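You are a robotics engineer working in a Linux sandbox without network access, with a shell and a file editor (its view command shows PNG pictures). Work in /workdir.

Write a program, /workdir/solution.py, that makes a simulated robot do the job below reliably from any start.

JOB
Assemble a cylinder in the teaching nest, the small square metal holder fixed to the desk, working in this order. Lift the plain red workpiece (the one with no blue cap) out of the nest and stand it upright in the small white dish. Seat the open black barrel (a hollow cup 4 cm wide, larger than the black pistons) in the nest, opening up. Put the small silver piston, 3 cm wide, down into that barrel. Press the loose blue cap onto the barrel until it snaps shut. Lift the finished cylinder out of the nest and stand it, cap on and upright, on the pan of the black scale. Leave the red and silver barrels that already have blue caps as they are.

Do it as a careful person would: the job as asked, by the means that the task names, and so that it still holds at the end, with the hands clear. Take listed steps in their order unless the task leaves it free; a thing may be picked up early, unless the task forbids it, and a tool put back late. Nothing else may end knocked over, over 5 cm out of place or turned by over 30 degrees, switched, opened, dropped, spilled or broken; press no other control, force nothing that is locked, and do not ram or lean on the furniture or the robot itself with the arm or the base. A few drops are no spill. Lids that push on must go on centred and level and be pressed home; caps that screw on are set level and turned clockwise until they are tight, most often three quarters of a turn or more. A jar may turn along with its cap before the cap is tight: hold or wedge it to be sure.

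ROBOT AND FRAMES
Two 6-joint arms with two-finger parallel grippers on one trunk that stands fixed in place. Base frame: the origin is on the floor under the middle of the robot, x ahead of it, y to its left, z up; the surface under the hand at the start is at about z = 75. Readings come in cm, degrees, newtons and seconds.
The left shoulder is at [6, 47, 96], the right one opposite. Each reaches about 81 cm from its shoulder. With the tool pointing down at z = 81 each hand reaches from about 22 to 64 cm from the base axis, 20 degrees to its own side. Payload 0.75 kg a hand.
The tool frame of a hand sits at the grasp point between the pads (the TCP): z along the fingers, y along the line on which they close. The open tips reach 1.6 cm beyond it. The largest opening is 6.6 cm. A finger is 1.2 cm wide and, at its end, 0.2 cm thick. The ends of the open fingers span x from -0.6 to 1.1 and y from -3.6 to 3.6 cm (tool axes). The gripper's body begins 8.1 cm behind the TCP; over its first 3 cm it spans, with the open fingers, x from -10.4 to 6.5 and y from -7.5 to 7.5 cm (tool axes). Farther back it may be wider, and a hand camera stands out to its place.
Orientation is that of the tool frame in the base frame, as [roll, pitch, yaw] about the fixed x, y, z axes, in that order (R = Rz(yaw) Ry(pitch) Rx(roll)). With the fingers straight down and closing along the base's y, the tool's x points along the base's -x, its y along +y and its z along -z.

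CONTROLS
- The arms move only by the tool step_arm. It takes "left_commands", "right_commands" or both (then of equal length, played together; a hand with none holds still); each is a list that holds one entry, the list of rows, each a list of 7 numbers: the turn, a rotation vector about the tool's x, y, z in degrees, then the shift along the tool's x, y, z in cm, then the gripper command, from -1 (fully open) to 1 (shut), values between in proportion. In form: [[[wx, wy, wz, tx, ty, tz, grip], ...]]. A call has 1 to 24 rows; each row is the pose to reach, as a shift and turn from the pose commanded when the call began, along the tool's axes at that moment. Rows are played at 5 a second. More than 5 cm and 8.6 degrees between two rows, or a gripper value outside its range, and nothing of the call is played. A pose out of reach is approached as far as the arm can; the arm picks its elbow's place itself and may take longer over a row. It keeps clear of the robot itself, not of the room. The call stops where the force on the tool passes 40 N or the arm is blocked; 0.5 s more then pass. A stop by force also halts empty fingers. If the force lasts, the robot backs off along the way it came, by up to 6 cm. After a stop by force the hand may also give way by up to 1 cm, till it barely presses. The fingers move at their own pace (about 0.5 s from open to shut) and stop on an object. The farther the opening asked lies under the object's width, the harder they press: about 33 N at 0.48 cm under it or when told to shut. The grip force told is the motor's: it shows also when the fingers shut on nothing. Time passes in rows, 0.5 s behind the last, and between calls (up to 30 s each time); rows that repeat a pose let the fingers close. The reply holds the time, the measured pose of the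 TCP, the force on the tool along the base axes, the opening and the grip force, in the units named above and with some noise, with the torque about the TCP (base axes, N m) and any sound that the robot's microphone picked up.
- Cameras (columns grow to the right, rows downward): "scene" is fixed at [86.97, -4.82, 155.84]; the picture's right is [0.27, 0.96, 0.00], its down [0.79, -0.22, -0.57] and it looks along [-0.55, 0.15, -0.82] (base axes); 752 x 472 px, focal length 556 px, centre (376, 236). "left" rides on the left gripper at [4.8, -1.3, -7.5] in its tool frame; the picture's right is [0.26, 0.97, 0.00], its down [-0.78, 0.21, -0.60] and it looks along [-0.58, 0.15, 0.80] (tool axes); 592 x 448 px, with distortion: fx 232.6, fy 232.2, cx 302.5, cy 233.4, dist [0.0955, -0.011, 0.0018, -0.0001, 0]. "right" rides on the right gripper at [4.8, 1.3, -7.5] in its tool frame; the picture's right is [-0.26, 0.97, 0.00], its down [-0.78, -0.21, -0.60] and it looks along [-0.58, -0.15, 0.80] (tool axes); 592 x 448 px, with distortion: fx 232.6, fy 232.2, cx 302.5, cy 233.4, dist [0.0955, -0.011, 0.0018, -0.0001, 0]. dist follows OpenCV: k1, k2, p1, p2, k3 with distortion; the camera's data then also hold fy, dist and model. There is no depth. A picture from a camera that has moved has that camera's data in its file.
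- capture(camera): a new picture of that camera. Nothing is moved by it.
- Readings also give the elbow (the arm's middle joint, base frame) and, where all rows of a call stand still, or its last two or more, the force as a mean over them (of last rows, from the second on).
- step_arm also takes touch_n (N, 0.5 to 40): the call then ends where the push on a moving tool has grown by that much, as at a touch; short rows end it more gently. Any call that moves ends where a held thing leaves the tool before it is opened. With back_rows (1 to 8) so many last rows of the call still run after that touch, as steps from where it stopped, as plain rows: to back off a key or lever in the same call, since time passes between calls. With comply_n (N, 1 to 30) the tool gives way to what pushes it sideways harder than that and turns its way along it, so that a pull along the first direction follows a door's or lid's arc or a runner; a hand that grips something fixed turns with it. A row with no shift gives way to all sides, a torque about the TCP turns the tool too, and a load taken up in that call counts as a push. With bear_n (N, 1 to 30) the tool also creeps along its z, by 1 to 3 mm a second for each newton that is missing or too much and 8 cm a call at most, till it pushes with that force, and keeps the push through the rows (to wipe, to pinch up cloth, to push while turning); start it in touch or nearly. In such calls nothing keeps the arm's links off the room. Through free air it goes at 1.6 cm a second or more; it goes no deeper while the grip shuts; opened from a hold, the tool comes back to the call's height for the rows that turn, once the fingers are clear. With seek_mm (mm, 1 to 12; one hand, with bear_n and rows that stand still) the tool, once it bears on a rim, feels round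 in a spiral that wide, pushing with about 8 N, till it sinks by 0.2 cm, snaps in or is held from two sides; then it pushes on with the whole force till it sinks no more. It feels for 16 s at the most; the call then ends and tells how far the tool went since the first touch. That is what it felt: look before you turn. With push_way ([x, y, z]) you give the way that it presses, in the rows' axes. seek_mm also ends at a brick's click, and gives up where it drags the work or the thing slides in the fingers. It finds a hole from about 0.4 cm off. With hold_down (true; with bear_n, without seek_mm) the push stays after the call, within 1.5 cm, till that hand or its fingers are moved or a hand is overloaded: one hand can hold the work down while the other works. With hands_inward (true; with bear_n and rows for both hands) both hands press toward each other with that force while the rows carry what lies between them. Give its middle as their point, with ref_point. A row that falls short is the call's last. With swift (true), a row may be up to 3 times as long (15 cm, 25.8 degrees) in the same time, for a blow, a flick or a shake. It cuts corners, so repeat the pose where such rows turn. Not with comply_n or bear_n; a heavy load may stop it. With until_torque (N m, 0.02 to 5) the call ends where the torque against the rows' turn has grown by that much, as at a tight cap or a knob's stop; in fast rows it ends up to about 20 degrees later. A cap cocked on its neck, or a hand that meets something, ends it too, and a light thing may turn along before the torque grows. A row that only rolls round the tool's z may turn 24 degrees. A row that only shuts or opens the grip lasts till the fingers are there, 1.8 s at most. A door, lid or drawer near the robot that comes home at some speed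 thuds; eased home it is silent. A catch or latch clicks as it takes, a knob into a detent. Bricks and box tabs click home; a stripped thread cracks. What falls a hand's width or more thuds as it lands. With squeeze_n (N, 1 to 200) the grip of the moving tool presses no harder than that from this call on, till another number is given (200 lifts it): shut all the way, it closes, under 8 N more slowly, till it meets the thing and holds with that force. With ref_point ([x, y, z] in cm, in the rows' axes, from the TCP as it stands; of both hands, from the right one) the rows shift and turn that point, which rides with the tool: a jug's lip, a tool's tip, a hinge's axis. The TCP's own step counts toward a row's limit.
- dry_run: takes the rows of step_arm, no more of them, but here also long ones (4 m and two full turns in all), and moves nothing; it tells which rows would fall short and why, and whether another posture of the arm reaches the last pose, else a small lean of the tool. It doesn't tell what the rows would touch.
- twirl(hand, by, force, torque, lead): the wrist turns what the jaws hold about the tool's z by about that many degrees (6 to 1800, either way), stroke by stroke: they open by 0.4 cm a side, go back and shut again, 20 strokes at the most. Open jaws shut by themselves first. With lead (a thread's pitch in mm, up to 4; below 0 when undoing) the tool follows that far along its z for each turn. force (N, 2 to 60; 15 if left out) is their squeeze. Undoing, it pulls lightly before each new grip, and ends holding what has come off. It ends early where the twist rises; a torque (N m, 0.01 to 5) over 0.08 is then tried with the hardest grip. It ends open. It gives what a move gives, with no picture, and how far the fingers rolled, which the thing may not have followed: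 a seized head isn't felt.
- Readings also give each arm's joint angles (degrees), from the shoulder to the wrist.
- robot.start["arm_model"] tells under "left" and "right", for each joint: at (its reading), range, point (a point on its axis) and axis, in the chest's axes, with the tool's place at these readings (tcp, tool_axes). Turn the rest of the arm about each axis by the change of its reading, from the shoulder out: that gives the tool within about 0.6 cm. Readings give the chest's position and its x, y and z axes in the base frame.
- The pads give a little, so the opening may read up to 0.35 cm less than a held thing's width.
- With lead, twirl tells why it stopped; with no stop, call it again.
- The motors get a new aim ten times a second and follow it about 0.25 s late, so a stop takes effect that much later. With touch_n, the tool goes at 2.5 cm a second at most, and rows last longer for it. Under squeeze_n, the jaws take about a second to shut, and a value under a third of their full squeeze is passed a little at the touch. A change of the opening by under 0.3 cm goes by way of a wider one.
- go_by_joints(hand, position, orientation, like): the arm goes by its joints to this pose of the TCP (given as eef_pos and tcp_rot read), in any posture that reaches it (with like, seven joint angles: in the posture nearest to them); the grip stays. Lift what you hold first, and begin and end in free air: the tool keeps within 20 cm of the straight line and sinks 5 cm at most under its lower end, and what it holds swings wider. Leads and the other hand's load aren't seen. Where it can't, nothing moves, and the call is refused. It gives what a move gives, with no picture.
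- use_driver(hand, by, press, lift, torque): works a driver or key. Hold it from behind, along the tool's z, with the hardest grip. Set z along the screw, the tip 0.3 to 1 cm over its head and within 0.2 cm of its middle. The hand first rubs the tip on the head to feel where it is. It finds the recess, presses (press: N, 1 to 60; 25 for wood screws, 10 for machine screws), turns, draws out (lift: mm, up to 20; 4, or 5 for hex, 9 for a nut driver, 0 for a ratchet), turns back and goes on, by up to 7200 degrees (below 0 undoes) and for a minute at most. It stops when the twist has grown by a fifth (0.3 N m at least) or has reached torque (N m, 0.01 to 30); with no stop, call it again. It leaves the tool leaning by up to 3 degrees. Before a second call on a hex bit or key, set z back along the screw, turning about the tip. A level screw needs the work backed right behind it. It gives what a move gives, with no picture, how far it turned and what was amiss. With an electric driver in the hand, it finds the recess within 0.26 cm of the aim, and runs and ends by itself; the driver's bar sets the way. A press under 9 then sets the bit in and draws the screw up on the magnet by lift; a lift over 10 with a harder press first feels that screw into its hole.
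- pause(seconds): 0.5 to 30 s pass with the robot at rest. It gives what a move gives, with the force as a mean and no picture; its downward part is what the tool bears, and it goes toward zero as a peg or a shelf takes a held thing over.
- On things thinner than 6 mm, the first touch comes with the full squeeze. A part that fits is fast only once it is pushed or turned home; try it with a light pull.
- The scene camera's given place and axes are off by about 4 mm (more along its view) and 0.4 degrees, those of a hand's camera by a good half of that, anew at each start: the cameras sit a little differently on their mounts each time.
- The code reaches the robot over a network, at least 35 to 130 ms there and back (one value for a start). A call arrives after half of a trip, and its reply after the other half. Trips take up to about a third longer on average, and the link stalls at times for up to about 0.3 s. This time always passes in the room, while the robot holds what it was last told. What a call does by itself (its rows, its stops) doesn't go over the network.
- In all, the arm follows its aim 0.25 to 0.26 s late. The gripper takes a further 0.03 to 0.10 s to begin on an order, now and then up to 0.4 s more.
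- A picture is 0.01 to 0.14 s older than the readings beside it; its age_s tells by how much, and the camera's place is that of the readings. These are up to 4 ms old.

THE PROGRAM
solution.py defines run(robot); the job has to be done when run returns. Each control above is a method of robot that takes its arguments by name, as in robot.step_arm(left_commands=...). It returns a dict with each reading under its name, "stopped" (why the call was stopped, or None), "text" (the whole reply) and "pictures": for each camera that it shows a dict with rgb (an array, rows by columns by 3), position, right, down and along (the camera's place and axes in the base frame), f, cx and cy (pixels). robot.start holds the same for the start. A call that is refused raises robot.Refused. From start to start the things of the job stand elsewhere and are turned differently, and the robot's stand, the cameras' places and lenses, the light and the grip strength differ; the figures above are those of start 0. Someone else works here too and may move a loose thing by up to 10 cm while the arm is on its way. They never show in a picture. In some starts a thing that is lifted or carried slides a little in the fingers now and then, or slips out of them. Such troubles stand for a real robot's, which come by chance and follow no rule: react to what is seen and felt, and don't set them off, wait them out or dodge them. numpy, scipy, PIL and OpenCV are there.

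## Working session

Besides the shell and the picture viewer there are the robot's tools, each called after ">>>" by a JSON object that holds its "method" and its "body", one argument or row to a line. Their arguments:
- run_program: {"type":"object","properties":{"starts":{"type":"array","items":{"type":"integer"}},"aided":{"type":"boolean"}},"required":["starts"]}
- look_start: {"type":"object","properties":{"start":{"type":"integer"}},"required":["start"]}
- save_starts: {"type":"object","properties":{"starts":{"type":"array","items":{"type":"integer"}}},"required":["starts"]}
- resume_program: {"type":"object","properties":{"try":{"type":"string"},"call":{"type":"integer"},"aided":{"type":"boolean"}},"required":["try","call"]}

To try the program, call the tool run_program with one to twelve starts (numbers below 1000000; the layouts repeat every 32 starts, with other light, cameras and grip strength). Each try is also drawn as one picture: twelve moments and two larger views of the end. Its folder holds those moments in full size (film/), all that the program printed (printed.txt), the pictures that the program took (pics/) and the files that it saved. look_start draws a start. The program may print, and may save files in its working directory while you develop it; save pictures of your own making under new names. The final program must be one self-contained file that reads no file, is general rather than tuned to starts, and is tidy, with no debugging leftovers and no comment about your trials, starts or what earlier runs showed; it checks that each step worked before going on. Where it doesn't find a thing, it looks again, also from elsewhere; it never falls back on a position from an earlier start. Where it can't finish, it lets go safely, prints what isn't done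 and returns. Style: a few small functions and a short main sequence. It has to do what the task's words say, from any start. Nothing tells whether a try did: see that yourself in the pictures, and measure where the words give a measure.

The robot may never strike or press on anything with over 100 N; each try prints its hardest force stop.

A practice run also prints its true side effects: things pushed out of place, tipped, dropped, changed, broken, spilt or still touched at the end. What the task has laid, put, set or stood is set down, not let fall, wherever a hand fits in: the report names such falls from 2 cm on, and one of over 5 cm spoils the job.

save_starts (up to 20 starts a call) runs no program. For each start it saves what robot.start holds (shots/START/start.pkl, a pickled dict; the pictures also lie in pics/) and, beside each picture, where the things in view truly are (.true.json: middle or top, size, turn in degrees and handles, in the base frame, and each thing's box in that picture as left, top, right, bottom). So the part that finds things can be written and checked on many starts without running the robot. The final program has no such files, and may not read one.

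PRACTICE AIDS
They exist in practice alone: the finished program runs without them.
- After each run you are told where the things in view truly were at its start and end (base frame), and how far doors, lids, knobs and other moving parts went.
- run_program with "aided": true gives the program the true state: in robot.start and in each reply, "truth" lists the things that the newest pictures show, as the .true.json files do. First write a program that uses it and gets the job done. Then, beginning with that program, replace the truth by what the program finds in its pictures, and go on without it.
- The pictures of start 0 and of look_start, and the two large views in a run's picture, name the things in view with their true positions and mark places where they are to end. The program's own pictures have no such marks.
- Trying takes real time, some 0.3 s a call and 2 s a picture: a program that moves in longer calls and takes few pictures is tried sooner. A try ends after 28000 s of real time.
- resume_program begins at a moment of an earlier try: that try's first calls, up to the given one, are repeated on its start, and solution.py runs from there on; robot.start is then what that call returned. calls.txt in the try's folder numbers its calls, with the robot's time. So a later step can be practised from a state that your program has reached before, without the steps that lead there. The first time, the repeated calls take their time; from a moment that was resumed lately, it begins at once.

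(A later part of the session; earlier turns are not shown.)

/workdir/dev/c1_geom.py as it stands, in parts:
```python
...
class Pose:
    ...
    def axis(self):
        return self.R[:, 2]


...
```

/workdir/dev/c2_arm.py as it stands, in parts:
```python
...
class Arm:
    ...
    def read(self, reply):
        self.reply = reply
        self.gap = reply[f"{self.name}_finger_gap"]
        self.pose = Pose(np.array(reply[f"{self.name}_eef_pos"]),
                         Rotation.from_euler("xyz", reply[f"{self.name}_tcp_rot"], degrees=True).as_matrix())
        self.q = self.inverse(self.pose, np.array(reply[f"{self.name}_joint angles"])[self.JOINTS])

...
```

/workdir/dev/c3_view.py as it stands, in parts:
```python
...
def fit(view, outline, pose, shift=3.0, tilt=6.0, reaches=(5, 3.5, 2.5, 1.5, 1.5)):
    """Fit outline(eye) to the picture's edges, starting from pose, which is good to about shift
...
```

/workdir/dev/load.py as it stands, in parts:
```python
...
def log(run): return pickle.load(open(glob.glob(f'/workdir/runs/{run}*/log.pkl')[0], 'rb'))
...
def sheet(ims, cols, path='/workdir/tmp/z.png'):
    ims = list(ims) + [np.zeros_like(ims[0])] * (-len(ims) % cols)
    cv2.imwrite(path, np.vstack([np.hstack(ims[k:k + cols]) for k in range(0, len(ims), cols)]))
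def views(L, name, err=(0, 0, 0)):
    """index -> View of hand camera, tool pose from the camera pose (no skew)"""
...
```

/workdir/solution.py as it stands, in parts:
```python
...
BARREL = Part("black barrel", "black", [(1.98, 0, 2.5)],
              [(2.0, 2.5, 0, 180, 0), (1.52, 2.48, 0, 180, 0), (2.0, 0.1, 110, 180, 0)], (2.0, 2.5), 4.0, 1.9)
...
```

```bash
cd /workdir && cat dev/c4_things.py dev/load.py; cat dev/old/c3_view.py
```

```text
# ---------------------------------------------------------------- things

@dataclass(eq=False)
class Thing:
    """Something on the desk. Its pose is that of the middle of its underside, with z upward."""
    name: str
    colour: str
    face: np.ndarray        # the level outline by which it is spotted
    yaws: tuple = (0,)      # the turns in which it is looked for
    seat: float = 0.0       # height at which it bears what is put on it
    bodies: tuple = ()      # of a round part, its stacked cylinders: radius, from, to
    rims: tuple = ()        # and its circular edges: radius, height, arc (0 far, 180 near), contrast
    width: float = 4.0      # where it is gripped
    pinch: float = 1.9      # height at which it is gripped

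    def outline(self, eye):
        """The edges that show from the point eye."""
        far, distance, pieces = np.arctan2(-eye[1], -eye[0]), np.hypot(eye[0], eye[1]), []
        for radius, z, first, last, contrast in self.rims:
            arc = np.radians(np.arange(first + 2, last, 5 / np.sqrt(radius)))
            pieces.append(circle(radius, z, far + np.r_[arc, -arc], contrast))
        for radius, low, high in self.bodies:
            for side in (-1, 1) if high - low > 0.5 and distance > 2 * radius else ():
                a = far + side * np.arccos(-radius / distance)
                x, y = radius * np.cos(a), radius * np.sin(a)
                pieces.append(lines([x, y, low + 0.05], [x, y, high - 0.05], spacing=0.12))
        return np.vstack(pieces or [self.face])


WORKPIECE = Thing("red workpiece", "red", circle(2.0, 2.5), bodies=[(2.0, 0, 2.5)], rims=[
    (1.94, 2.5, 0, 85, 0), (2.0, 2.4, 115, 180, 0), (2.0, 0.12, 110, 180, 0), (1.255, 2.5, 0, 180, 0)])
BARREL = Thing("black barrel", "black", circle(2.0, 2.5), seat=2.5, bodies=[(2.0, 0, 2.5)], rims=[
    (2.01, 2.49, 0, 180, 0), (1.55, 2.5, 0, 180, 0), (2.0, 0.1, 110, 180, 0)])
PISTON = Thing("silver piston", "silver", circle(1.42, 0.57), width=0.8, pinch=1.65,
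               bodies=[(1.47, 0, 0.6), (0.4, 0.6, 2.0)], rims=[
    (1.395, 0.56, 18, 75, 0), (1.465, 0.53, 120, 180, 0), (1.48, 0.385, 100, 180, 1),
    (1.48, 0.235, 100, 180, -1), (1.465, 0.055, 110, 180, 0), (0.32, 2.0, 0, 180, 0)])
CAP = Thing("loose blue cap", "blue", circle(1.97, 1.1), width=3.95, pinch=1.15, bodies=[(2.0, 0.3, 1.1)], rims=[
    (1.955, 1.1, 0, 180, 0), (0.44, 1.1, 0, 180, 0), (2.0, 0.33, 110, 180, 0)])
CYLINDER = Thing("finished cylinder", "blue", circle(1.97, 3.3), bodies=[(2.0, 0, 3.3)], rims=[
    (1.955, 3.3, 0, 180, 0), (0.44, 3.3, 0, 180, 0), (2.0, 2.52, 110, 180, 0), (2.0, 0.1, 110, 180, 0)])
DISH = Thing("white dish", "silver", np.vstack([rectangle(3.2, 3.2, 1.0, 0.5, contrast=-1), rectangle(3.46, 3.46, 1.0, 0.7)]),
             range(0, 90, 6), seat=0.4)
NEST = Thing("nest", "any", np.vstack([lines([-2.5, -w, 4.95], [w, -w, 4.95], [w, w, 4.95], [-2.5, w, 4.95])
                                       for w in (2.57, 2.93)]), range(0, 360, 6), seat=3.8)
SCALE = Thing("scale", "black", rectangle(11, 8.5, 1.8, 2.0, spacing=0.4), range(0, 180, 4), seat=1.8)


def colour_map(rgb, colour):
    """How much each pixel has that colour, from 0 to 1."""
    r, g, b = np.moveaxis(rgb, -1, 0)
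    most, least = rgb.max(-1), rgb.min(-1)
    value = {"red": lambda: ((r - np.maximum(g, b)) / (r + 0.1) - 0.2) / 0.2,
             "blue": lambda: ((b - r) / (b + 0.1) - 0.2) / 0.15,
             "black": lambda: np.minimum((0.5 - most) / 0.2, (0.16 - most + least) / 0.06),
             "silver": lambda: np.minimum((least - 0.25) / 0.15, (0.3 - (most - least) / (most + 0.1)) / 0.12),
             "any": lambda: np.ones_like(r)}
    return np.clip(value[colour](), 0, 1)


def plan_view(view, z, middle, reach, cell):
    """The picture as seen from above, on the level z: its points, their colours, and which show."""
    steps = np.arange(-reach, reach, cell)
    points = grid(middle[0] + steps, middle[1] + steps, [z])[:, :, 0]
    return points, sample(view.rgb, view.project(points)), view.shows(points).astype(np.float32)


def likeness(rgb, shown, thing, cell):
    """For each yaw and each place in a plan view, how well the thing's face fits in outline and colour."""
    smooth = cv2.GaussianBlur(rgb, (0, 0), 0.8)
    dx, dy = np.gradient(smooth, axis=(0, 1))
    xx, yy, xy = (dx * dx).sum(2), (dy * dy).sum(2), (dx * dy).sum(2)
    size = xx + yy + (0.04 * (0.3 + smooth.mean(2))) ** 2
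    colour = colour_map(rgb, thing.colour)
    half = int(np.linalg.norm(thing.face[:, :2], axis=1).max() / cell) + 2

    def summed(image, kernel):
        return cv2.filter2D(image * shown, -1, kernel, borderType=cv2.BORDER_CONSTANT)

    for yaw in thing.yaws:
        R = turn([0, 0, yaw])
        cells = np.round((thing.face[:, :3] @ R.T)[:, :2] / cell).astype(np.int32) + half
        tx, ty, _ = (thing.face[:, 3:6] @ R.T).T
        kernels = np.zeros((4, 2 * half + 1, 2 * half + 1), np.float32)
        for kernel, weights in zip(kernels, (ty * ty - tx * tx, -2 * tx * ty, 1)):
            np.add.at(kernel, tuple(cells.T), weights / len(cells))
        inside = cv2.erode(cv2.fillConvexPoly(kernels[3], cv2.convexHull(cells[:, ::-1].copy()), 1), np.ones((3, 3)))
        inside /= inside.sum()
        edge = summed((xx - yy) / size, kernels[0]) + summed(2 * xy / size, kernels[1])
        yield edge / np.maximum(summed(1, kernels[2]), 0.6) * summed(colour, inside) / np.maximum(summed(1, inside), 0.3)


def spot(view, thing, levels, middle, reach, count):
    """Places within reach of middle where the thing may stand on one of the levels: (score, pose), best first."""
    radius, height = np.linalg.norm(thing.face[:, :2], axis=1).max(), thing.face[0, 2]
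    cell, places = max(0.125, radius / 35), []
    for level in levels:
        points, rgb, shown = plan_view(view, level + height, middle, reach + radius, cell)
        scores = np.array(list(likeness(rgb, shown, thing, cell)))
        best = scores.max(0) * (np.linalg.norm(points[..., :2] - middle[:2], axis=-1) < reach)
        for i, j in np.argwhere((best == cv2.dilate(best, np.ones((15, 15)))) & (best > 0.1)):
            yaw = thing.yaws[np.argmax(scores[:, i, j])]
            places.append((best[i, j], Pose(points[i, j] - height * UP, turn([0, 0, yaw]))))
    return sorted(places, key=lambda place: -place[0])[:count]
import glob, pickle, json, sys, time
def note(*a): pass
for _f in sorted(glob.glob('/workdir/dev/c[0-9]_*.py')): exec(compile(open(_f).read(), _f, 'exec'))
np.set_printoptions(suppress=True, linewidth=200, precision=2)
def start(i): return pickle.load(open(f'/workdir/shots/{i}/start.pkl', 'rb'))
def things(i):
    out = []
    for c in ['scene', 'left', 'right']: out += json.load(open(f'/workdir/shots/{i}/pics/000_{c}.true.json'))['things']
    return out
def truth(i):
    out = {}
    for t in things(i):
        n = t['name'] + ('' if 'centre' in t else ' top')
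        if n == 'blue barrel cap' and t['centre'][2] > 76.5: n = 'capped'
        out[n] = t
    if 'teaching nest on the desk top' in out:
        N = np.array(out['teaching nest on the desk top']['top'])
        for n, d in (('parts scale', (8.5, 19.5, -2.9)), ('silver piston', (11.2, -2, -2.4)), ('blue barrel cap', (16.5, -17.5, -3.25))):
            out.setdefault(n, dict(centre=(N + d).tolist()))
    return out
def log(run): return pickle.load(open(glob.glob(f'/workdir/runs/{run}*/log.pkl')[0], 'rb'))
def draw(view, items, box=None, k=3, gamma=0.8, size=70, text=None):
    """items: list of (outline, pose)"""
    pts = [view.project((pose @ o(pose.inv @ view.pose.p)[:, :3])[view.shows(pose @ o(pose.inv @ view.pose.p)[:, :3])]) for o, pose in items]
    c = view.project(items[0][1] @ items[0][0](np.array([9., 0, 9]))[:, :3].mean(0)) if box is None else np.array(box)
    x, y = np.clip(c - size, -390, 500).astype(int)
    im = cv2.copyMakeBorder(view.picture['rgb'], 400, 600, 400, 600, 0)[y + 400:y + 400 + 2 * size, x + 400:x + 400 + 2 * size, ::-1]
    im = cv2.resize((255 * (im / 255) ** gamma).astype('uint8'), None, fx=k, fy=k, interpolation=cv2.INTER_CUBIC)
    for P, col in zip(pts, [(0, 255, 0), (255, 0, 255), (0, 255, 255)] * 3):
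        for q in P: cv2.circle(im, tuple((((q - [x, y] + .5) * k - .5) * 16).round().astype(int)), 12, col, -1, cv2.LINE_AA, 4)
    if text: cv2.putText(im, text, (3, 16), 0, 0.55, (0, 0, 255), 2)
    return im
def sheet(ims, cols, path='/workdir/tmp/z.png'):
    ims = list(ims) + [np.zeros_like(ims[0])] * (-len(ims) % cols)
    cv2.imwrite(path, np.vstack([np.hstack(ims[k:k + cols]) for k in range(0, len(ims), cols)]))
def views(L, name, err=(0, 0, 0)):
    """index -> View of hand camera, tool pose from the camera pose (no skew)"""
    s = L[0]['r']; gap = OPEN; out = {}
    mount = Pose(np.array(s[name + '_eef_pos']), Rotation.from_euler('xyz', s[name + '_tcp_rot'], degrees=True).as_matrix()).inv @ camera_pose(s['pictures'][name])
    for i, l in enumerate(L):
        gap = l['r'].get(name + '_finger_gap', gap)
        if l['call'] == 'capture' and l['kw']['camera'] == name:
            pic = l['r']['pictures'][name]; tool = camera_pose(pic) @ mount.inv
            v = View(pic, tool @ (mount + np.array(err)), tool, gap); v.truth = l['r'].get('truth')
            out[i] = v
    return out


# ---------------------------------------------------------------- pictures

def camera_pose(picture):
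    return Pose(np.array(picture["position"], float),
                turn(rotvec(np.column_stack([picture[k] for k in ("right", "down", "along")]))))


def sample(image, pixels):
    """The image's values at an array of pixel positions."""
    flat = np.clip(pixels, -1e4, 1e4).astype(np.float32).reshape(-1, pixels.shape[-2], 2)
    values = cv2.remap(image, flat, None, cv2.INTER_CUBIC, borderMode=cv2.BORDER_REPLICATE)
    return values.reshape(pixels.shape[:-1] + image.shape[2:])


class View:
    """A picture with its camera's model and, for a hand's camera, what stands in front of it."""

    def __init__(self, picture, tool=None, gap=OPEN):
        self.picture, self.pose, self.tool, self.gap = picture, camera_pose(picture), tool, gap
        rgb = picture["rgb"].astype(np.float32)
        grey = rgb.min(2)
        low, high = np.percentile(grey, [85, 97])
        self.rgb = rgb / rgb[(grey >= low) & (grey <= high)].mean(0)      # the desk is white
        self.light = self.rgb ** 2.2
        self.grain = 0.004 + np.median(np.linalg.norm(np.diff(cv2.blur(self.rgb, (1, 3)), axis=1), axis=2))
        self.blockers = []

    def project(self, points):
        c, q = self.picture, self.pose.inv @ points
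        x, y = np.moveaxis(np.clip(q[..., :2] / np.maximum(q[..., 2:], 0.01), -2, 2), -1, 0)
        k1, k2, p1, p2, k3 = c.get("dist", np.zeros(5))
        r2 = x * x + y * y
        gain = 1 + r2 * (k1 + r2 * (k2 + r2 * k3))
        return np.stack([(x * gain + 2 * p1 * x * y + p2 * (r2 + 2 * x * x)) * c["f"] + c["cx"],
                         (y * gain + p1 * (r2 + 2 * y * y) + 2 * p2 * x * y) * c.get("fy", c["f"]) + c["cy"]], -1)

    def shows(self, points, margin=0.12):
        """Which points lie in the picture and not behind the fingers or what they hold."""
        pixels = self.project(points)
        shown = ((pixels > 3) & (pixels < np.array(self.rgb.shape[1::-1]) - 4)).all(-1)
        if self.tool is not None:
            rays = points - self.pose.p
            reach = np.linalg.norm(rays, axis=-1, keepdims=True)
            depths = np.minimum(np.arange(3.0, 13.0, 0.15), reach - 2 * margin)
            along = self.pose.p + (rays / reach)[..., None, :] * depths[..., None]
            shown &= ~in_fingers(self.tool.inv @ along, self.gap, margin).any(-1)
            for part, pose in self.blockers:
                shown &= ~part.contains(pose.inv @ along, margin).any(-1)
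        return shown

    def edges(self, points, tangents, contrast, reach):
        """For each point of an outline, the nearby edge: its pixel, its normal and how clear it is."""
        pixels = self.project(points)
        along = unit(self.project(points + 0.01 * tangents) - pixels + 1e-9)
        normals = along[:, ::-1] * [1, -1]
        offsets = np.arange(-reach - 1.75, reach + 1.8, 0.25)
        line = pixels[:, None] + offsets[:, None] * normals[:, None]
        offsets = offsets[3:-3]

        def steps(image):
            profile = sum(sample(image, line + side * along[:, None]) for side in (-1, 0, 1)) / 3
            step = profile[:, 6:] - profile[:, :-6]
            return np.where(contrast == 0, np.linalg.norm(step, axis=2), np.maximum(0, contrast * step.sum(2) / 1.7))

        # Only in linear light does an edge lie at the same place whatever is behind it.
        top = steps(self.light)
        left, right = np.roll(top, 2, 1), np.roll(top, -2, 1)
        places = offsets + (right - left) / np.maximum(4 * (2 * top - left - right), 1e-9)
        strength = steps(self.rgb) * (np.abs(places - offsets) < 0.2) * (top > left) * (np.abs(offsets) <= reach) / self.grain
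        best = np.arange(len(points)), np.argmax(strength * (1 - 0.6 * (offsets / reach) ** 2), 1)
        shift = np.clip(places[best], -reach, reach)
        return pixels + shift[:, None] * normals, normals, np.clip((strength[best] - 1.5) / 4, 0, 1)


def fit(view, outline, pose, shift=3.0, tilt=6.0, reaches=(5, 3.5, 2.5, 1.5, 1.5)):
    """Fit an outline to the picture's edges, starting from pose, which is good to about shift
    and tilt. Returns the pose and the share of the outline that lies on an edge."""
    guess, doubt = pose, np.r_[np.broadcast_to(shift, 3), np.broadcast_to(tilt, 3)]
    for reach in reaches:
        marks = outline(pose.inv @ view.pose.p)
        shown = view.shows(pose @ marks[:, :3])
        if shown.mean() < 0.25:
            return pose, 0.0
        local, tangents, contrast = np.split(marks[shown], [3, 6], axis=1)
        found, normals, trust = view.edges(pose @ local, tangents @ pose.R.T, contrast, reach)

        def misses(p):
            return ((view.project(p @ local) - found) * normals).sum(1)

        def nudged(d):
            return Pose(pose.p + d[:3], turn(d[3:]) @ pose.R)

        for _ in range(4):
            miss = misses(pose)
            slope = np.array([(misses(nudged(d)) - miss) / 0.01 for d in 0.01 * np.eye(6)]).T
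            weight = trust / (1 + (miss / (0.25 * reach)) ** 2) / (0.6 * reach) ** 2
            drift = np.r_[pose.p - guess.p, rotvec(pose.R @ guess.R.T)]
            pose = nudged(-np.linalg.solve(slope.T @ (slope * weight[:, None]) + np.diag(doubt ** -2.0),
                                           slope.T @ (weight * miss) + drift / doubt ** 2))
    return pose, np.mean(np.sqrt(trust) / (1 + (misses(pose) / 0.6) ** 4))


# An outline has a row for each of its points: place, tangent, and +1 or -1 where it is
# known that the picture is lighter or darker on its left.

def lines(*corners, spacing=0.15):
    """The outline that runs straight from corner to corner."""
    pieces = []
    for a, b in zip(np.array(corners[:-1], float), np.array(corners[1:], float)):
        count = max(2, round(np.linalg.norm(b - a) / spacing))
        pieces += [[*(a + (b - a) * k / (count + 1)), *unit(b - a), 0] for k in range(1, count + 1)]
    return np.array(pieces)


def circle(radius, z, angles, contrast=0):
    """The outline of a level circle at these angles (radians)."""
    cos, sin, one = np.cos(angles), np.sin(angles), np.ones_like(angles)
    return np.c_[radius * cos, radius * sin, z * one, -sin, cos, 0 * one, contrast * one]


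FINGERTIPS = np.vstack([lines(*np.array(corners) * [1, side, 1], spacing=0.1) for side in (1, -1) for corners in (
    [[-1.08, 3.555, -0.9], [-0.16, 3.3, 1.6], [0.8, 3.3, 1.6]], [[0.8, 3.576, 1.6], [1.19, 4.472, -0.4]])])


def calibrate(arm):
    """Find from the open fingertips how far the hand's camera sits off its given place."""
    view = arm.look()
    plain = View({**view.picture, "rgb": arm.backdrop})
    points, tangents = FINGERTIPS[:, :3], FINGERTIPS[:, 3:6]
    outward = unit(plain.project(arm.pose @ (points + 0.01 * tangents)) - plain.project(arm.pose @ points))
    outward = 2 * outward[:, ::-1] * [1, -1] * np.sign(points[:, 1:2])
    shifts = grid(*[np.arange(-0.8, 0.81, 0.08)] * 3).reshape(-1, 1, 3)
    pixels, light = plain.project(arm.pose @ (points + shifts)), np.log(plain.rgb.max(2) + 0.1)
    score = np.abs(np.clip(sample(light, pixels + outward) - sample(light, pixels - outward), -0.7, 0.7).mean(1))
    guess = Pose(arm.pose @ shifts[np.argmax(score), 0], arm.pose.R)
    tool, share = fit(plain, lambda eye: FINGERTIPS, guess, 0.5, 0.05, (3, 2, 1.5))
    if share > 0.7:
        arm.mount_error = -(arm.pose.inv @ tool.p)
    return share


# ---------------------------------------------------------------- the parts

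@dataclass
class Part:
    """A round part. Its pose is that of the middle of its underside, z along its axis."""
    name: str
    colour: str
    bodies: list        # stacked cylinders: radius, from, to
    rims: list          # circles that show as edges: radius, height, arc from and to (0 far, 180 near), contrast
    face: tuple         # radius and height of its large upper face
    width: float        # where it is gripped
    pinch: float        # height at which it is gripped

    @property
    def height(self):
        return self.bodies[-1][2]

    def contains(self, points, margin):
        radius, z = np.hypot(points[..., 0], points[..., 1]), points[..., 2]
        return np.any([(radius < r + margin) & (z > low - margin) & (z < high + margin)
                       for r, low, high in self.bodies], 0)

    def outline(self, eye):
        """The edges that show from the point eye."""
        far, distance, pieces = np.arctan2(-eye[1], -eye[0]), np.hypot(eye[0], eye[1]), []
        for radius, z, first, last, contrast in self.rims:
            arc = np.radians(np.arange(first + 2, last, 5 / np.sqrt(radius)))
            pieces.append(circle(radius, z, far + np.r_[arc, -arc], contrast))
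        for radius, low, high in self.bodies:
            for side in (-1, 1) if high - low > 0.7 and distance > 2 * radius else ():
                a = far + side * np.arccos(-radius / distance)
                x, y = radius * np.cos(a), radius * np.sin(a)
                pieces.append(lines([x, y, low + 0.1], [x, y, high - 0.1]))
        return np.vstack(pieces)


WORKPIECE = Part("red workpiece", "red", [(2.0, 0, 2.5)],
                 [(1.94, 2.5, 0, 85, 0), (2.0, 2.4, 115, 180, 0), (2.0, 0.12, 110, 180, 0), (1.255, 2.5, 0, 180, 0)], (2.0, 2.5), 4.0, 1.9)
BARREL = Part("black barrel", "black", [(2.0, 0, 2.5)],
              [(2.01, 2.49, 0, 180, 0), (1.55, 2.5, 0, 180, 0), (2.0, 0.1, 110, 180, 0)], (2.0, 2.5), 4.0, 1.9)
PISTON = Part("silver piston", "silver", [(1.47, 0, 0.6), (0.4, 0.6, 2.0)],
              [(1.395, 0.56, 18, 75, 0), (1.465, 0.53, 120, 180, 0), (1.48, 0.385, 100, 180, 1), (1.48, 0.235, 100, 180, -1),
               (1.465, 0.055, 110, 180, 0), (0.32, 2.0, 0, 180, 0)], (1.42, 0.57), 0.8, 1.6)
CAP = Part("loose blue cap", "blue", [(1.48, 0, 0.3), (2.0, 0.3, 1.1)],
           [(1.955, 1.1, 0, 180, 0), (0.44, 1.1, 0, 180, 0), (2.0, 0.33, 110, 180, 0)], (1.97, 1.1), 3.95, 1.15)


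def colour_map(rgb, colour):
    """How much each pixel has that colour, from 0 to 1."""
    r, g, b = np.moveaxis(rgb, -1, 0)
    most, least = rgb.max(-1), rgb.min(-1)
    value = {"red": lambda: ((r - np.maximum(g, b)) / (r + 0.1) - 0.2) / 0.2,
             "blue": lambda: ((b - r) / (b + 0.1) - 0.2) / 0.15,
             "yellow": lambda: ((np.minimum(r, g) - b) / (r + 0.1) - 0.2) / 0.2,
             "black": lambda: np.minimum((0.5 - most) / 0.2, (0.16 - most + least) / 0.06),
             "silver": lambda: np.minimum((least - 0.25) / 0.15, (0.3 - (most - least) / (most + 0.1)) / 0.12)}
    return np.clip(value[colour](), 0, 1)


CELL = 0.125


def plan_view(view, z, middle, reach):
    """The picture as seen from above, on the level z: its points and their colours."""
    steps = np.arange(-reach, reach, CELL)
    points = grid(middle[0] + steps, middle[1] + steps, [z])[:, :, 0]
    return points, sample(view.rgb, view.project(points))


def outline_match(rgb, outline):
    """For each place in a plan view, how well a flat outline around it lies on edges."""
    smooth, points, tangents = cv2.GaussianBlur(rgb, (0, 0), 0.8), outline[:, :2], outline[:, 3:5]
    dx, dy = np.gradient(smooth, axis=(0, 1))
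    xx, yy, xy = (dx * dx).sum(2), (dy * dy).sum(2), (dx * dy).sum(2)
    size = xx + yy + (0.04 * (0.3 + smooth.mean(2))) ** 2
    half = int(np.abs(points[:, :2]).max() / CELL) + 2
    cells = tuple((np.round(points[:, :2] / CELL).astype(int) + half).T)
    tx, ty, score = tangents[:, 0], tangents[:, 1], 0
    for edges, weights in (((xx - yy) / size, ty * ty - tx * tx), (2 * xy / size, -2 * tx * ty)):
        kernel = np.zeros((2 * half + 1,) * 2, np.float32)
        np.add.at(kernel, cells, weights / len(points))
        score = score + cv2.filter2D(edges, -1, kernel)
    return score


def ring_mean(image, inner, outer):
    steps = np.arange(-int(outer / CELL), int(outer / CELL) + 1) * CELL
    radius = np.linalg.norm(grid(steps, steps), axis=-1)
    kernel = ((radius >= inner) & (radius <= outer)).astype(np.float32)
    return cv2.filter2D(image, -1, kernel / kernel.sum())


def peaks(score, count):
    """Cells of the highest separate maxima."""
    tops = np.argwhere(score == cv2.dilate(score, np.ones((15, 15))))
    return [tuple(cell) for cell in tops[np.argsort(-score[tuple(tops.T)])[:count]]]


def spot(view, part, levels, middle, reach, count=4):
    """Places where the part may stand upright on one of the levels: (score, pose), best first."""
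    radius, height = part.face
    ring, places = circle(radius, 0, np.radians(np.arange(0, 360, 3))), []
    for level in levels:
        points, rgb = plan_view(view, level + height, middle, reach)
        score = ring_mean(colour_map(rgb, part.colour), 0, radius - 0.15) * outline_match(rgb, ring)
        places += [(score[cell], Pose(points[cell] - height * UP)) for cell in peaks(score, 2 * count)]
    places = [place for place in places if view.shows(place[1].p + height * UP, -0.1)]
    return sorted(places, key=lambda place: -place[0])[:count]
```

```bash
cd /workdir && cat dev/x_common.py dev/e5.py; cat tmp/d1.py; ls runs runs/006*; cat runs/006*/notes.txt
```

```text
def heading_of(arm, p):
    d = p - arm.shoulder
    return np.degrees(np.arctan2(d[1], d[0]))

def grasp_pose(part, pose, heading, lean):
    R = swing(UP, pose.axis) @ leaning(heading, lean)
    return Pose(pose.p + part.pinch * pose.axis - R @ PINCH, R)

def travel(arm, pose, z=88):
    a = arm.pose + UP * max(0, z - arm.pose.p[2]); b = pose + UP * max(0, z - pose.p[2])
    arm.move(a, b, pose)

def measure(view, part, guess, reach=3.0):
    c = spot(view, part, guess.p[2] + np.arange(-0.8, 0.9, 0.4), guess.p, reach + 2.5, 6)
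    return max((fit(view, part.outline, p) for _, p in c), key=lambda f: f[1])

def pick(arm, part, p, lean, heading=None):
    heading = heading_of(arm, p) if heading is None else heading
    pose = Pose(np.array(p, float))
    arm.opening = OPEN
    travel(arm, grasp_pose(part, pose, heading, lean) + 5.5 * UP)
    if arm.mount_error is None:
        note("cal", calibrate(arm), arm.mount_error)
    pose, share = measure(arm.look(), part, pose)
    note(part.name, pose.p, np.degrees(pose.axis[:2]), share)
    arm.opening = min(OPEN, part.width + 1.6)
    for h in (3.0, 1.2, 0):
        goal = grasp_pose(part, pose, heading, lean) + h * pose.axis
        arm.settle(goal, 0.3 if h else 0.08)
        new, share = fit(arm.look(), part.outline, pose, 0.5, 3.0)
        note(" h", h, "miss", arm.pose @ PINCH - goal @ PINCH, new.p, np.degrees(new.axis[:2]), share, arm.lead.ravel())
        if h: pose = new
    held = arm.pose.inv @ pose
    arm.grip(0)
    note("gap", arm.gap, arm.reply[arm.name + "_gripper_force"])
    v = arm.look()
    arm.move(arm.pose + 4 * UP, pace=1.0)
    v = arm.look()
    new, share = fit(v, part.outline, arm.pose @ held, 0.3, 4.0)
    note("held", held.p, (arm.pose.inv @ new).p, held.axis, (arm.pose.inv @ new).axis, share, arm.robot.true({"red": "red workpiece", "black": "black cylinder barrel", "silver": "silver piston", "blue": "blue barrel cap"}[part.colour]))
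    return arm.pose.inv @ new, pose.axis

def tool_for(held, p, axis, heading):
    lean = angle(-held.axis, UP)
    R = swing(UP, axis) @ leaning(heading, lean)
    R = swing(R @ held.axis, axis) @ R
    return Pose(p - R @ held.p, R)

def put(arm, part, held, p, axis=UP, heading=None):
    heading = heading_of(arm, p) if heading is None else heading
    goal = tool_for(held, np.array(p, float), axis, heading)
    travel(arm, goal + 5 * UP); arm.look()
    arm.settle(goal + 2.5 * UP, 0.2); arm.look()
    arm.settle(goal + 0.8 * UP, 0.15); arm.look()
    arm.move(goal + -0.6 * UP, pace=0.5, learn=False)
    note("put", arm.pose.p - goal.p, arm.reply[arm.name + "_ft_force"])
    arm.look()
    arm.grip(part.width + 1.2)
    arm.move(arm.pose + 4.5 * UP, pace=1.0); v = arm.look()
    return v
RESUME = ("005", 104)
def main(robot):
    arm = Arm(robot, "right"); arm.read(robot.now); arm.mount_error = np.array([-.11, -.04, -.16])
    nest = np.array([48.5, -1.0, 78.7])
    arm.opening = 1.3
    held, axis = pick(arm, CAP, [65, -19, 75.0], 33)
    hd = heading_of(arm, nest)
    goal = tool_for(held, nest + 2.5 * UP, UP, hd)
    travel(arm, goal + 3.5 * UP)
    v = arm.look(); v.blockers = [(CAP, arm.pose @ held)]
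    barrel, share = measure(v, BARREL, Pose(nest)); note("barrel", barrel.p, np.degrees(barrel.axis[:2]), share)
    for h in (2.0, 1.2, 0.6, 0.3):
        goal = tool_for(held, barrel @ [0, 0, 2.5 + h], barrel.axis, hd)
        arm.settle(goal, 0.1 if h > 0.5 else 0.05)
        v = arm.look()
        cap, s1 = fit(v, CAP.outline, arm.pose @ held, 0.2, 3); held = arm.pose.inv @ cap
        v.blockers = [(CAP, cap)]
        barrel, s2 = fit(v, BARREL.outline, barrel, 0.2, 1.5)
        note(h, "held", held.p, s1, "barrel", barrel.p, np.degrees(barrel.axis[:2]), s2, "rel", (barrel.inv @ cap).p, np.degrees((barrel.inv @ cap).axis[:2]), "miss", arm.pose @ PINCH - goal @ PINCH)
    tr = lambda: [(t["centre"], t["tilt"]) for t in robot.true("blue barrel cap") + robot.true("black cylinder barrel") if t["centre"][2] > 79]
    note(tr())
    goal = tool_for(held, barrel @ [0, 0, 2.5 - 0.2], barrel.axis, hd)
    arm.move(goal, pace=0.3, learn=False); arm.look()
    note("miss", arm.pose @ PINCH - goal @ PINCH, tr())
    q0 = arm.q.copy(); J = arm.forward(q0)[1]
    c = (arm.pose @ held).p - arm.pose.p
    for F in (4, 8, 12, 16, 20, 25, 30):
        f = np.array([0, 0, -F])
        tau = np.degrees(J[:3].T @ f) / 100 + J[3:].T @ np.cross(c / 100, f)
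        dq = tau / arm.STIFFNESS
        arm.play([q0 + arm.lead.mean(0) + dq] * 4); arm.look()
        note(F, "dq", dq, "moved", arm.q - q0, "miss", arm.pose @ PINCH - goal @ PINCH, arm.reply["right_ft_force"], tr(), [l for l in arm.reply["text"].split("\n") if not l.startswith(("left", "right", "chest", "clock"))])
run = dev(main)
exec(open('dev/load.py').read())
M=np.array([50.,-2,75])
for i in map(int,sys.argv[1:]):
    v=View(start(i)['pictures']['scene']); t=truth(i); out=f'{i:2d}'
    N=np.array(t['teaching nest on the desk top']['top'])
    for th,name,lv in ((WORKPIECE,'red workpiece',78.8),(BARREL,'black cylinder barrel',75),(PISTON,'silver piston',75.3),(DISH,'white weighing dish',75),(SCALE,'parts scale',75)):
        t0=time.time(); c=spot(v,th,[lv],M,38,4)
        f=[(s,)+fit(v,th.outline,p,[1,1,.3],[1,1,5],(2.5,1.5,1.5)) for s,p in c]
        ok=[np.linalg.norm(p.p[:2]-t[name]['centre'][:2]) for s,p,sh in f]
        good=[(s,sh,d) for (s,p,sh),d in zip(f,ok) if d<2.5] or [(0,0,9)]
        bad=max([(s*sh,s,sh) for (s,p,sh),d in zip(f,ok) if d>=2.5] or [(0,0,0)])
        out+=f' | {th.name[-6:]} {good[0][0]:.2f}/{good[0][1]:.2f} d{good[0][2]:.1f} x{bad[1]:.2f}/{bad[2]:.2f}'
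    print(out,f'{time.time()-t0:.1f}s')
runs:
002_start5
003_start5
004_start5
005_start5
006_start5

runs/006_start5:
calls.txt
film
film.png
log.pkl
notes.txt
pics
printed.txt
solution.py
[3] loose blue cap [ 64.86 -18.82  75.11] [1.45 0.32] 0.84
[5]  h 3.0 miss [-0.12  0.02  0.18] [ 64.91 -18.83  75.09] [1.34 0.32] 0.89 [ 0.15 -0.27  0.35  0.2   0.23  0.25 -0.15 -2.7  -0.9  -0.2  -0.53 -0.2 ]
[7]  h 1.2 miss [0.06 0.1  0.  ] [ 64.92 -18.84  75.09] [1.1  0.24] 0.86 [ 0.15 -0.41  0.35  0.2   0.23  0.27 -0.15 -2.7  -0.6  -0.25 -0.73 -0.2 ]
[13]  h 0 miss [-0.04  0.01  0.02] [ 64.93 -18.85  75.08] [0.91 0.05] 0.84 [ 0.15 -0.39  0.2   0.21  0.15 -0.01 -0.18 -2.7  -0.64 -0.01 -0.33 -0.11]
[14] gap 3.8 33.2
[17] held [ 0.9  -0.02  2.11] [ 0.88 -0.01  2.12] [-0.54 -0.   -0.84] [-0.54 -0.   -0.84] 0.91 [{'name': 'blue barrel cap', 'centre': [65.0, -18.9, 79.4], 'size': [3.9, 3.9, 1.1], 'yaw': -90.0, 'tilt': 0, 'foot_top_z': [78.8, 80.0]}, {'name': 'blue barrel cap', 'centre': [50.0, -19.0, 77.8], 'size': [3.9, 3.9, 1.1], 'yaw': -90.0, 'tilt': 0, 'foot_top_z': [77.2, 78.3]}, {'name': 'blue barrel cap', 'centre': [50.0, -11.0, 77.8], 'size': [3.9, 3.9, 1.1], 'yaw': -90.0, 'tilt': 0, 'foot_top_z': [77.2, 78.3]}]
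[19] barrel [48.49 -1.02 78.71] [-0.01 -0.19] 0.71
[23] 2.0 held [0.89 0.   2.1 ] 0.88 barrel [48.46 -1.02 78.76] [ 0.09 -0.5 ] 0.67 rel [-0.03  0.04  4.46] [ 0.11 -0.24] miss [-0.03  0.02 -0.01]
[25] 1.2 held [0.9  0.   2.09] 0.86 barrel [48.47 -1.02 78.73] [0.31 0.43] 0.59 rel [-0.08 -0.04  3.67] [-0.2  -0.68] miss [-0.05  0.03 -0.06]
[27] 0.6 held [ 0.91 -0.    2.07] 0.88 barrel [48.48 -1.01 78.71] [0.64 1.26] 0.64 rel [-0.15 -0.08  3.14] [-0.27 -0.56] miss [-0.09 -0.    0.01]
[31] 0.3 held [0.92 0.01 2.06] 0.88 barrel [48.43 -1.06 78.8 ] [0.68 0.91] 0.66 rel [-0.04  0.08  2.68] [0.34 0.14] miss [-0.08  0.   -0.04]
[31] [([48.6, -1.0, 82.0], 1), ([48.6, -1.2, 80.0], 0)]
[33] miss [-0.02  0.04  0.06] [([48.6, -1.1, 81.7], 1), ([48.6, -1.1, 80.0], 0)]
[35] 4 dq [0.   0.54 0.38 0.04 0.66 0.  ] moved [ 0.01  0.01 -0.   -0.1   0.41  0.14] miss [-0.1  -0.07 -0.02] [2.9, 2.7, 0.5] [([48.5, -1.2, 81.6], 1), ([48.5, -1.2, 80.1], 1)] ['heard: snap']
[37] 8 dq [0.   1.09 0.75 0.09 1.32 0.  ] moved [-0.   -0.05  0.09 -0.09  0.46  0.24] miss [-0.13 -0.11 -0.03] [9.0, 9.0, 5.8] [([48.5, -1.2, 81.6], 1), ([48.5, -1.2, 80.0], 1)] []
[39] 12 dq [0.   1.63 1.13 0.13 1.98 0.  ] moved [ 0.01 -0.1   0.12  0.14  0.86  0.34] miss [-0.26 -0.18 -0.07] [9.2, 11.1, 8.4] [([48.3, -1.3, 81.6], 0), ([48.3, -1.3, 80.0], 0)] []
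[41] 16 dq [0.   2.18 1.51 0.18 2.65 0.01] moved [-0.02 -0.2   0.21  0.28  1.21 -0.  ] miss [-0.35 -0.28 -0.08] [11.3, 10.9, 12.3] [([48.2, -1.4, 81.5], 0), ([48.2, -1.4, 80.0], 0)] []
[43] 20 dq [0.   2.72 1.88 0.22 3.31 0.01] moved [-0.02 -0.42  0.48  0.31  1.63  0.13] miss [-0.51 -0.45 -0.1 ] [10.5, 11.5, 17.0] [([48.1, -1.6, 81.5], 0), ([48.1, -1.6, 80.0], 0)] []
[45] 25 dq [0.   3.4  2.35 0.28 4.13 0.01] moved [ 0.03 -0.53  0.57  0.06  2.34  0.39] miss [-0.68 -0.63 -0.15] [4.1, 5.2, 21.6] [([47.9, -1.7, 81.5], 0), ([47.9, -1.7, 80.0], 0)] []
[47] 30 dq [0.   4.08 2.82 0.33 4.96 0.01] moved [ 0.03 -0.59  0.57  0.    2.89  0.4 ] miss [-0.78 -0.77 -0.19] [13.5, 13.0, 27.8] [([47.8, -1.8, 81.5], 0), ([47.8, -1.8, 80.0], 0)] []
```

```bash
cd /workdir && cat dev/e3.py dev/e4.py; cat runs/005*/notes.txt; cat runs/004*/notes.txt
```

```text
def main(robot):
    arm = Arm(robot, "right")
    nest = np.array(robot.true("teaching nest on the desk", "top")[0]["top"])
    dish = np.array(robot.true("white weighing dish", "top")[0]["top"])
    foot = lambda n: np.array([*robot.true(n)[0]["centre"][:2], robot.true(n)[0]["foot_top_z"][0]])
    wp, barrel, piston = foot("red workpiece"), foot("black cylinder barrel"), foot("silver piston")
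    arm.look()
    held, axis = pick(arm, WORKPIECE, wp, 22)
    put(arm, WORKPIECE, held, dish)
    note(robot.true("red workpiece"))
    held, axis = pick(arm, BARREL, barrel, 22)
    v = put(arm, BARREL, held, nest + [-.1, .2, 0])
    note(robot.true("black cylinder barrel"))
    held, axis = pick(arm, PISTON, piston, 36)
    goal = tool_for(held, nest + 2.5 * UP, UP, heading_of(arm, nest))
    travel(arm, goal + 3 * UP)
    v = arm.look()
run = dev(main)
RESUME = ("004", 58)
def main(robot):
    arm = Arm(robot, "right"); arm.read(robot.now); arm.mount_error = np.array([-.11, -.04, -.16])
    nest = np.array([48.4, -1.2, 78.7])
    held, axis = pick(arm, PISTON, [59.7, -3.5, 75.4], 36)
    hd = heading_of(arm, nest)
    goal = tool_for(held, nest + 2.5 * UP, UP, hd)
    travel(arm, goal + 3.5 * UP)
    v = arm.look(); v.blockers = [(PISTON, arm.pose @ held)]
    barrel, share = measure(v, BARREL, Pose(nest)); note("barrel", barrel.p, np.degrees(barrel.axis[:2]), share)
    for h in (2.0, 1.2, 0.6, 0.3):
        goal = tool_for(held, barrel @ [0, 0, 2.5 + h], barrel.axis, hd)
        arm.settle(goal, 0.1 if h > 0.5 else 0.05)
        v = arm.look()
        piston, s1 = fit(v, PISTON.outline, arm.pose @ held, 0.2, 3); held = arm.pose.inv @ piston
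        v.blockers = [(PISTON, piston)]
        barrel, s2 = fit(v, BARREL.outline, barrel, 0.2, 1.5)
        note(h, "held", held.p, s1, "barrel", barrel.p, np.degrees(barrel.axis[:2]), s2, "rel", (barrel.inv @ piston).p, np.degrees((barrel.inv @ piston).axis[:2]), "miss", arm.pose @ PINCH - goal @ PINCH)
    robot.capture(camera="scene")
    note(robot.true("silver piston"), robot.true("black cylinder barrel"))
    for h in (-0.2, -0.6, -1.0):
        goal = tool_for(held, barrel @ [0, 0, 2.5 + h], barrel.axis, hd)
        arm.move(goal, pace=0.3, learn=False); arm.look()
        note(h, "miss", arm.pose @ PINCH - goal @ PINCH, [(t["centre"], t["tilt"]) for t in robot.true("silver piston") + robot.true("black cylinder barrel")])
    arm.grip(1.3); arm.look()
    arm.move(arm.pose + 4 * UP, pace=0.5); arm.look()
    note([(t["centre"], t["tilt"]) for t in robot.true("silver piston") + robot.true("black cylinder barrel")])
run = dev(main)
[3] silver piston [59.78 -3.21 75.27] [-0.92 -0.97] 0.74
[5]  h 3.0 miss [-0.07  0.03  0.08] [59.53 -3.33 75.54] [-1.83 -1.69] 0.62 [ 0.15 -0.47  0.14  0.41  0.15  0.25 -0.19 -2.7  -0.6  -0.2  -0.71 -0.36]
[7]  h 1.2 miss [-0.12 -0.08 -0.08] [59.48 -3.4  75.57] [-2.32 -1.72] 0.71 [ 0.15 -0.37 -0.09  0.41  0.15  0.02 -0.19 -2.7  -0.6  -0.2  -0.68 -0.36]
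[14]  h 0 miss [-0.13  0.09  0.01] [59.51 -3.36 75.54] [-2.99 -2.26] 0.69 [ 0.2  -0.5  -0.24 -0.09  0.07  0.32 -0.19 -2.98 -0.6  -0.19 -0.55  0.22]
[15] gap 0.65 33.2
[18] held [ 1.21 -0.16  2.44] [1.2  0.02 2.48] [-0.59  0.   -0.81] [-0.58  0.   -0.81] 0.84 [{'name': 'silver piston', 'centre': [59.7, -3.3, 80.5], 'size': [3.0, 3.0, 2.0], 'yaw': -89.0, 'tilt': 0, 'foot_top_z': [79.5, 81.5]}]
[20] barrel [48.2  -1.14 78.74] [ 0.08 -0.35] 0.73
[24] 2.0 held [1.22 0.01 2.46] 0.83 barrel [48.23 -1.1  78.72] [-0.43 -1.  ] 0.64 rel [-0.03  0.    4.57] [0.75 1.18] miss [-0.02  0.02  0.03]
[26] 1.2 held [1.22 0.01 2.45] 0.86 barrel [48.21 -1.12 78.74] [-0.41 -0.9 ] 0.66 rel [-0.03  0.03  3.62] [0.07 0.05] miss [-0.04  0.03 -0.08]
[29] 0.6 held [ 1.21 -0.01  2.48] 0.86 barrel [48.22 -1.13 78.76] [-0.42 -0.77] 0.63 rel [-0.07  0.12  3.08] [-0.2  -0.15] miss [-0.09  0.1   0.03]
[34] 0.3 held [ 1.2  -0.01  2.51] 0.87 barrel [48.28 -1.13 78.74] [-0.47 -1.  ] 0.65 rel [-0.07  0.04  2.8 ] [-0.17  0.01] miss [-0.04  0.01 -0.  ]
[35] [{'name': 'silver piston', 'centre': [48.4, -1.2, 82.5], 'size': [3.0, 3.0, 2.0], 'yaw': -81.0, 'tilt': 2, 'foot_top_z': [81.4, 83.5]}] [{'name': 'black cylinder barrel', 'centre': [48.3, -1.4, 80.0], 'size': [4.0, 4.0, 2.5], 'yaw': -78.0, 'tilt': 0, 'foot_top_z': [78.8, 81.3]}]
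[37] -0.2 miss [0.04 0.15 0.37] [([48.5, -1.1, 82.3], 2), ([48.4, -1.3, 80.0], 0)]
[39] -0.6 miss [0.19 0.27 0.75] [([48.7, -1.0, 82.3], 1), ([48.5, -1.2, 80.1], 1)]
[41] -1.0 miss [0.24 0.32 1.15] [([48.7, -0.9, 82.3], 1), ([48.5, -1.2, 80.1], 1)]
[45] [([48.6, -1.2, 80.2], 0), ([48.6, -1.2, 80.0], 0)]
[4] cal 1.0 [-0.11 -0.04 -0.16]
[5] red workpiece [48.56 -1.32 78.59] [0.37 0.04] 0.88
[7]  h 3.0 miss [ 0.1  -0.   -0.07] [48.53 -1.33 78.67] [0.26 0.23] 0.83 [ 0.16 -0.45 -0.1   0.36  0.15  0.07 -0.15 -2.7  -0.45 -0.2  -0.41 -0.2 ]
[9]  h 1.2 miss [-0.02  0.2   0.2 ] [48.51 -1.34 78.7 ] [0.47 0.53] 0.84 [ 0.11 -0.41  0.    0.36  0.15  0.   -0.15 -2.7  -0.45 -0.21 -0.4  -0.2 ]
[16]  h 0 miss [-0.    0.1   0.25] [48.51 -1.37 78.72] [0.34 0.57] 0.81 [ 0.11  0.24  0.27  0.2   0.08  0.1  -0.17 -2.7  -0.38 -0.15 -0.43 -0.2 ]
[17] gap 3.85 32.9
[20] held [ 1.18 -0.08  3.06] [ 1.15 -0.04  3.06] [-0.38  0.   -0.93] [-0.37  0.01 -0.93] 0.92 [{'name': 'red workpiece', 'centre': [48.3, -1.6, 83.5], 'size': [4.0, 4.0, 2.5], 'yaw': -90.0, 'tilt': 1, 'foot_top_z': [82.2, 84.8]}]
[29] put [0.13 0.24 0.08] [0.3, 0.9, 1.9]
[33] [{'name': 'red workpiece', 'centre': [33.0, 2.3, 76.6], 'size': [4.0, 4.0, 2.5], 'yaw': -75.0, 'tilt': 0, 'foot_top_z': [75.4, 77.9]}]
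[36] black barrel [ 56.79 -17.47  74.72] [8.48 2.82] 0.64
[38]  h 3.0 miss [-0.13 -0.06 -0.1 ] [ 56.78 -17.55  74.73] [9.64 4.01] 0.69 [ 0.14 -0.23 -0.15  0.22  0.34  0.23 -0.23 -2.75 -0.96 -0.12 -0.17 -0.1 ]
[40]  h 1.2 miss [-0.09  0.11  0.  ] [ 56.75 -17.54  74.83] [9.34 3.71] 0.64 [ 0.12 -0.13 -0.15  0.22  0.47  0.33 -0.23 -2.75 -1.13 -0.27 -0.17 -0.1 ]
[43]  h 0 miss [-0.01  0.02 -0.05] [ 56.74 -17.53  74.88] [8.11 3.19] 0.66 [ 0.12 -0.27 -0.19  0.27  0.56  0.1  -0.23 -2.75 -1.16 -0.22 -0.1  -0.03]
[44] gap 3.89 32.8
[47] held [ 1.   -0.02  2.81] [ 0.99 -0.06  2.76] [-0.38 -0.   -0.93] [-0.35 -0.   -0.94] 0.61 [{'name': 'black cylinder barrel', 'centre': [56.8, -17.7, 80.2], 'size': [4.0, 4.0, 2.5], 'yaw': -97.0, 'tilt': 0, 'foot_top_z': [79.0, 81.5]}]
[54] put [0.13 0.13 0.09] [-4.7, -6.3, 1.3]
[58] [{'name': 'black cylinder barrel', 'centre': [48.3, -1.4, 80.0], 'size': [4.0, 4.0, 2.5], 'yaw': -78.0, 'tilt': 0, 'foot_top_z': [78.8, 81.3]}]
[60] silver piston [60.03 -3.32 75.18] [-1.81 -1.06] 0.74
```

View /workdir/start0/pics/000_scene.png

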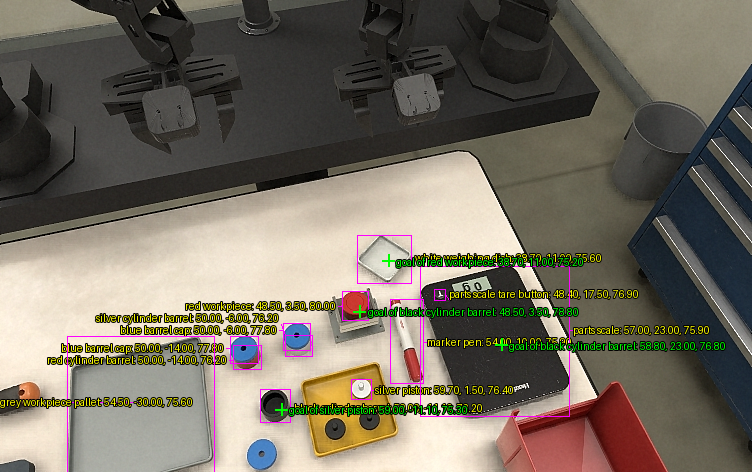

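```bash
cd /workdir && cat > tmp/e1.py <<'E'
exec(open('dev/load.py').read())
L=log('004'); V=views(L,'right',(-.11,-.04,-.16))
print(list(V))
N=np.array([48.5,-1.5,75]); print([t for t in L[0]['r']['truth'] if 'nest' in t['name'] or 'dish' in t['name']])
ims=[]
for i in (36,38,40,43):
    p,s=fit(V[i],BARREL.outline,Pose(np.array([56.8,-17.6,75.])),1,6); print(i,p.p,np.degrees(p.axis[:2]),s)
for i in V:
    v=V[i]
    if i in (20,22,25,33,49,51,58,5):
        ims.append(cv2.resize(v.picture['rgb'][:,:,::-1],(444,336))); cv2.putText(ims[-1],str(i),(5,20),0,.7,(0,0,255),2)
sheet(ims,4)
E
python3 tmp/e1.py
```

```text
[1, 4, 5, 7, 9, 16, 18, 20, 22, 25, 28, 30, 33, 36, 38, 40, 43, 45, 47, 49, 51, 53, 55, 58, 60]
[{'name': 'white weighing dish', 'top': [32.9, 2.2, 75.2], 'size': [5.8, 5.8], 'yaw': -94.0}, {'name': 'teaching nest on the desk', 'top': [48.5, -1.5, 78.8], 'size': [4.6, 4.6], 'yaw': -90.0}, {'name': 'white weighing dish', 'centre': [32.9, 2.2, 75.6], 'size': [7.0, 7.0, 1.2], 'yaw': -94.0, 'tilt': 0, 'foot_top_z': [75.0, 76.2]}]
36 [ 56.8  -17.48  74.9 ] [-0.03  0.06] 0.8825936365275441
38 [ 56.83 -17.54  74.91] [-0.23  0.42] 0.8345975935105875
40 [ 56.82 -17.53  74.92] [-0.17  0.39] 0.7614565505167076
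43 [ 56.81 -17.52  74.92] [-0.07  0.24] 0.7749997074190029
```

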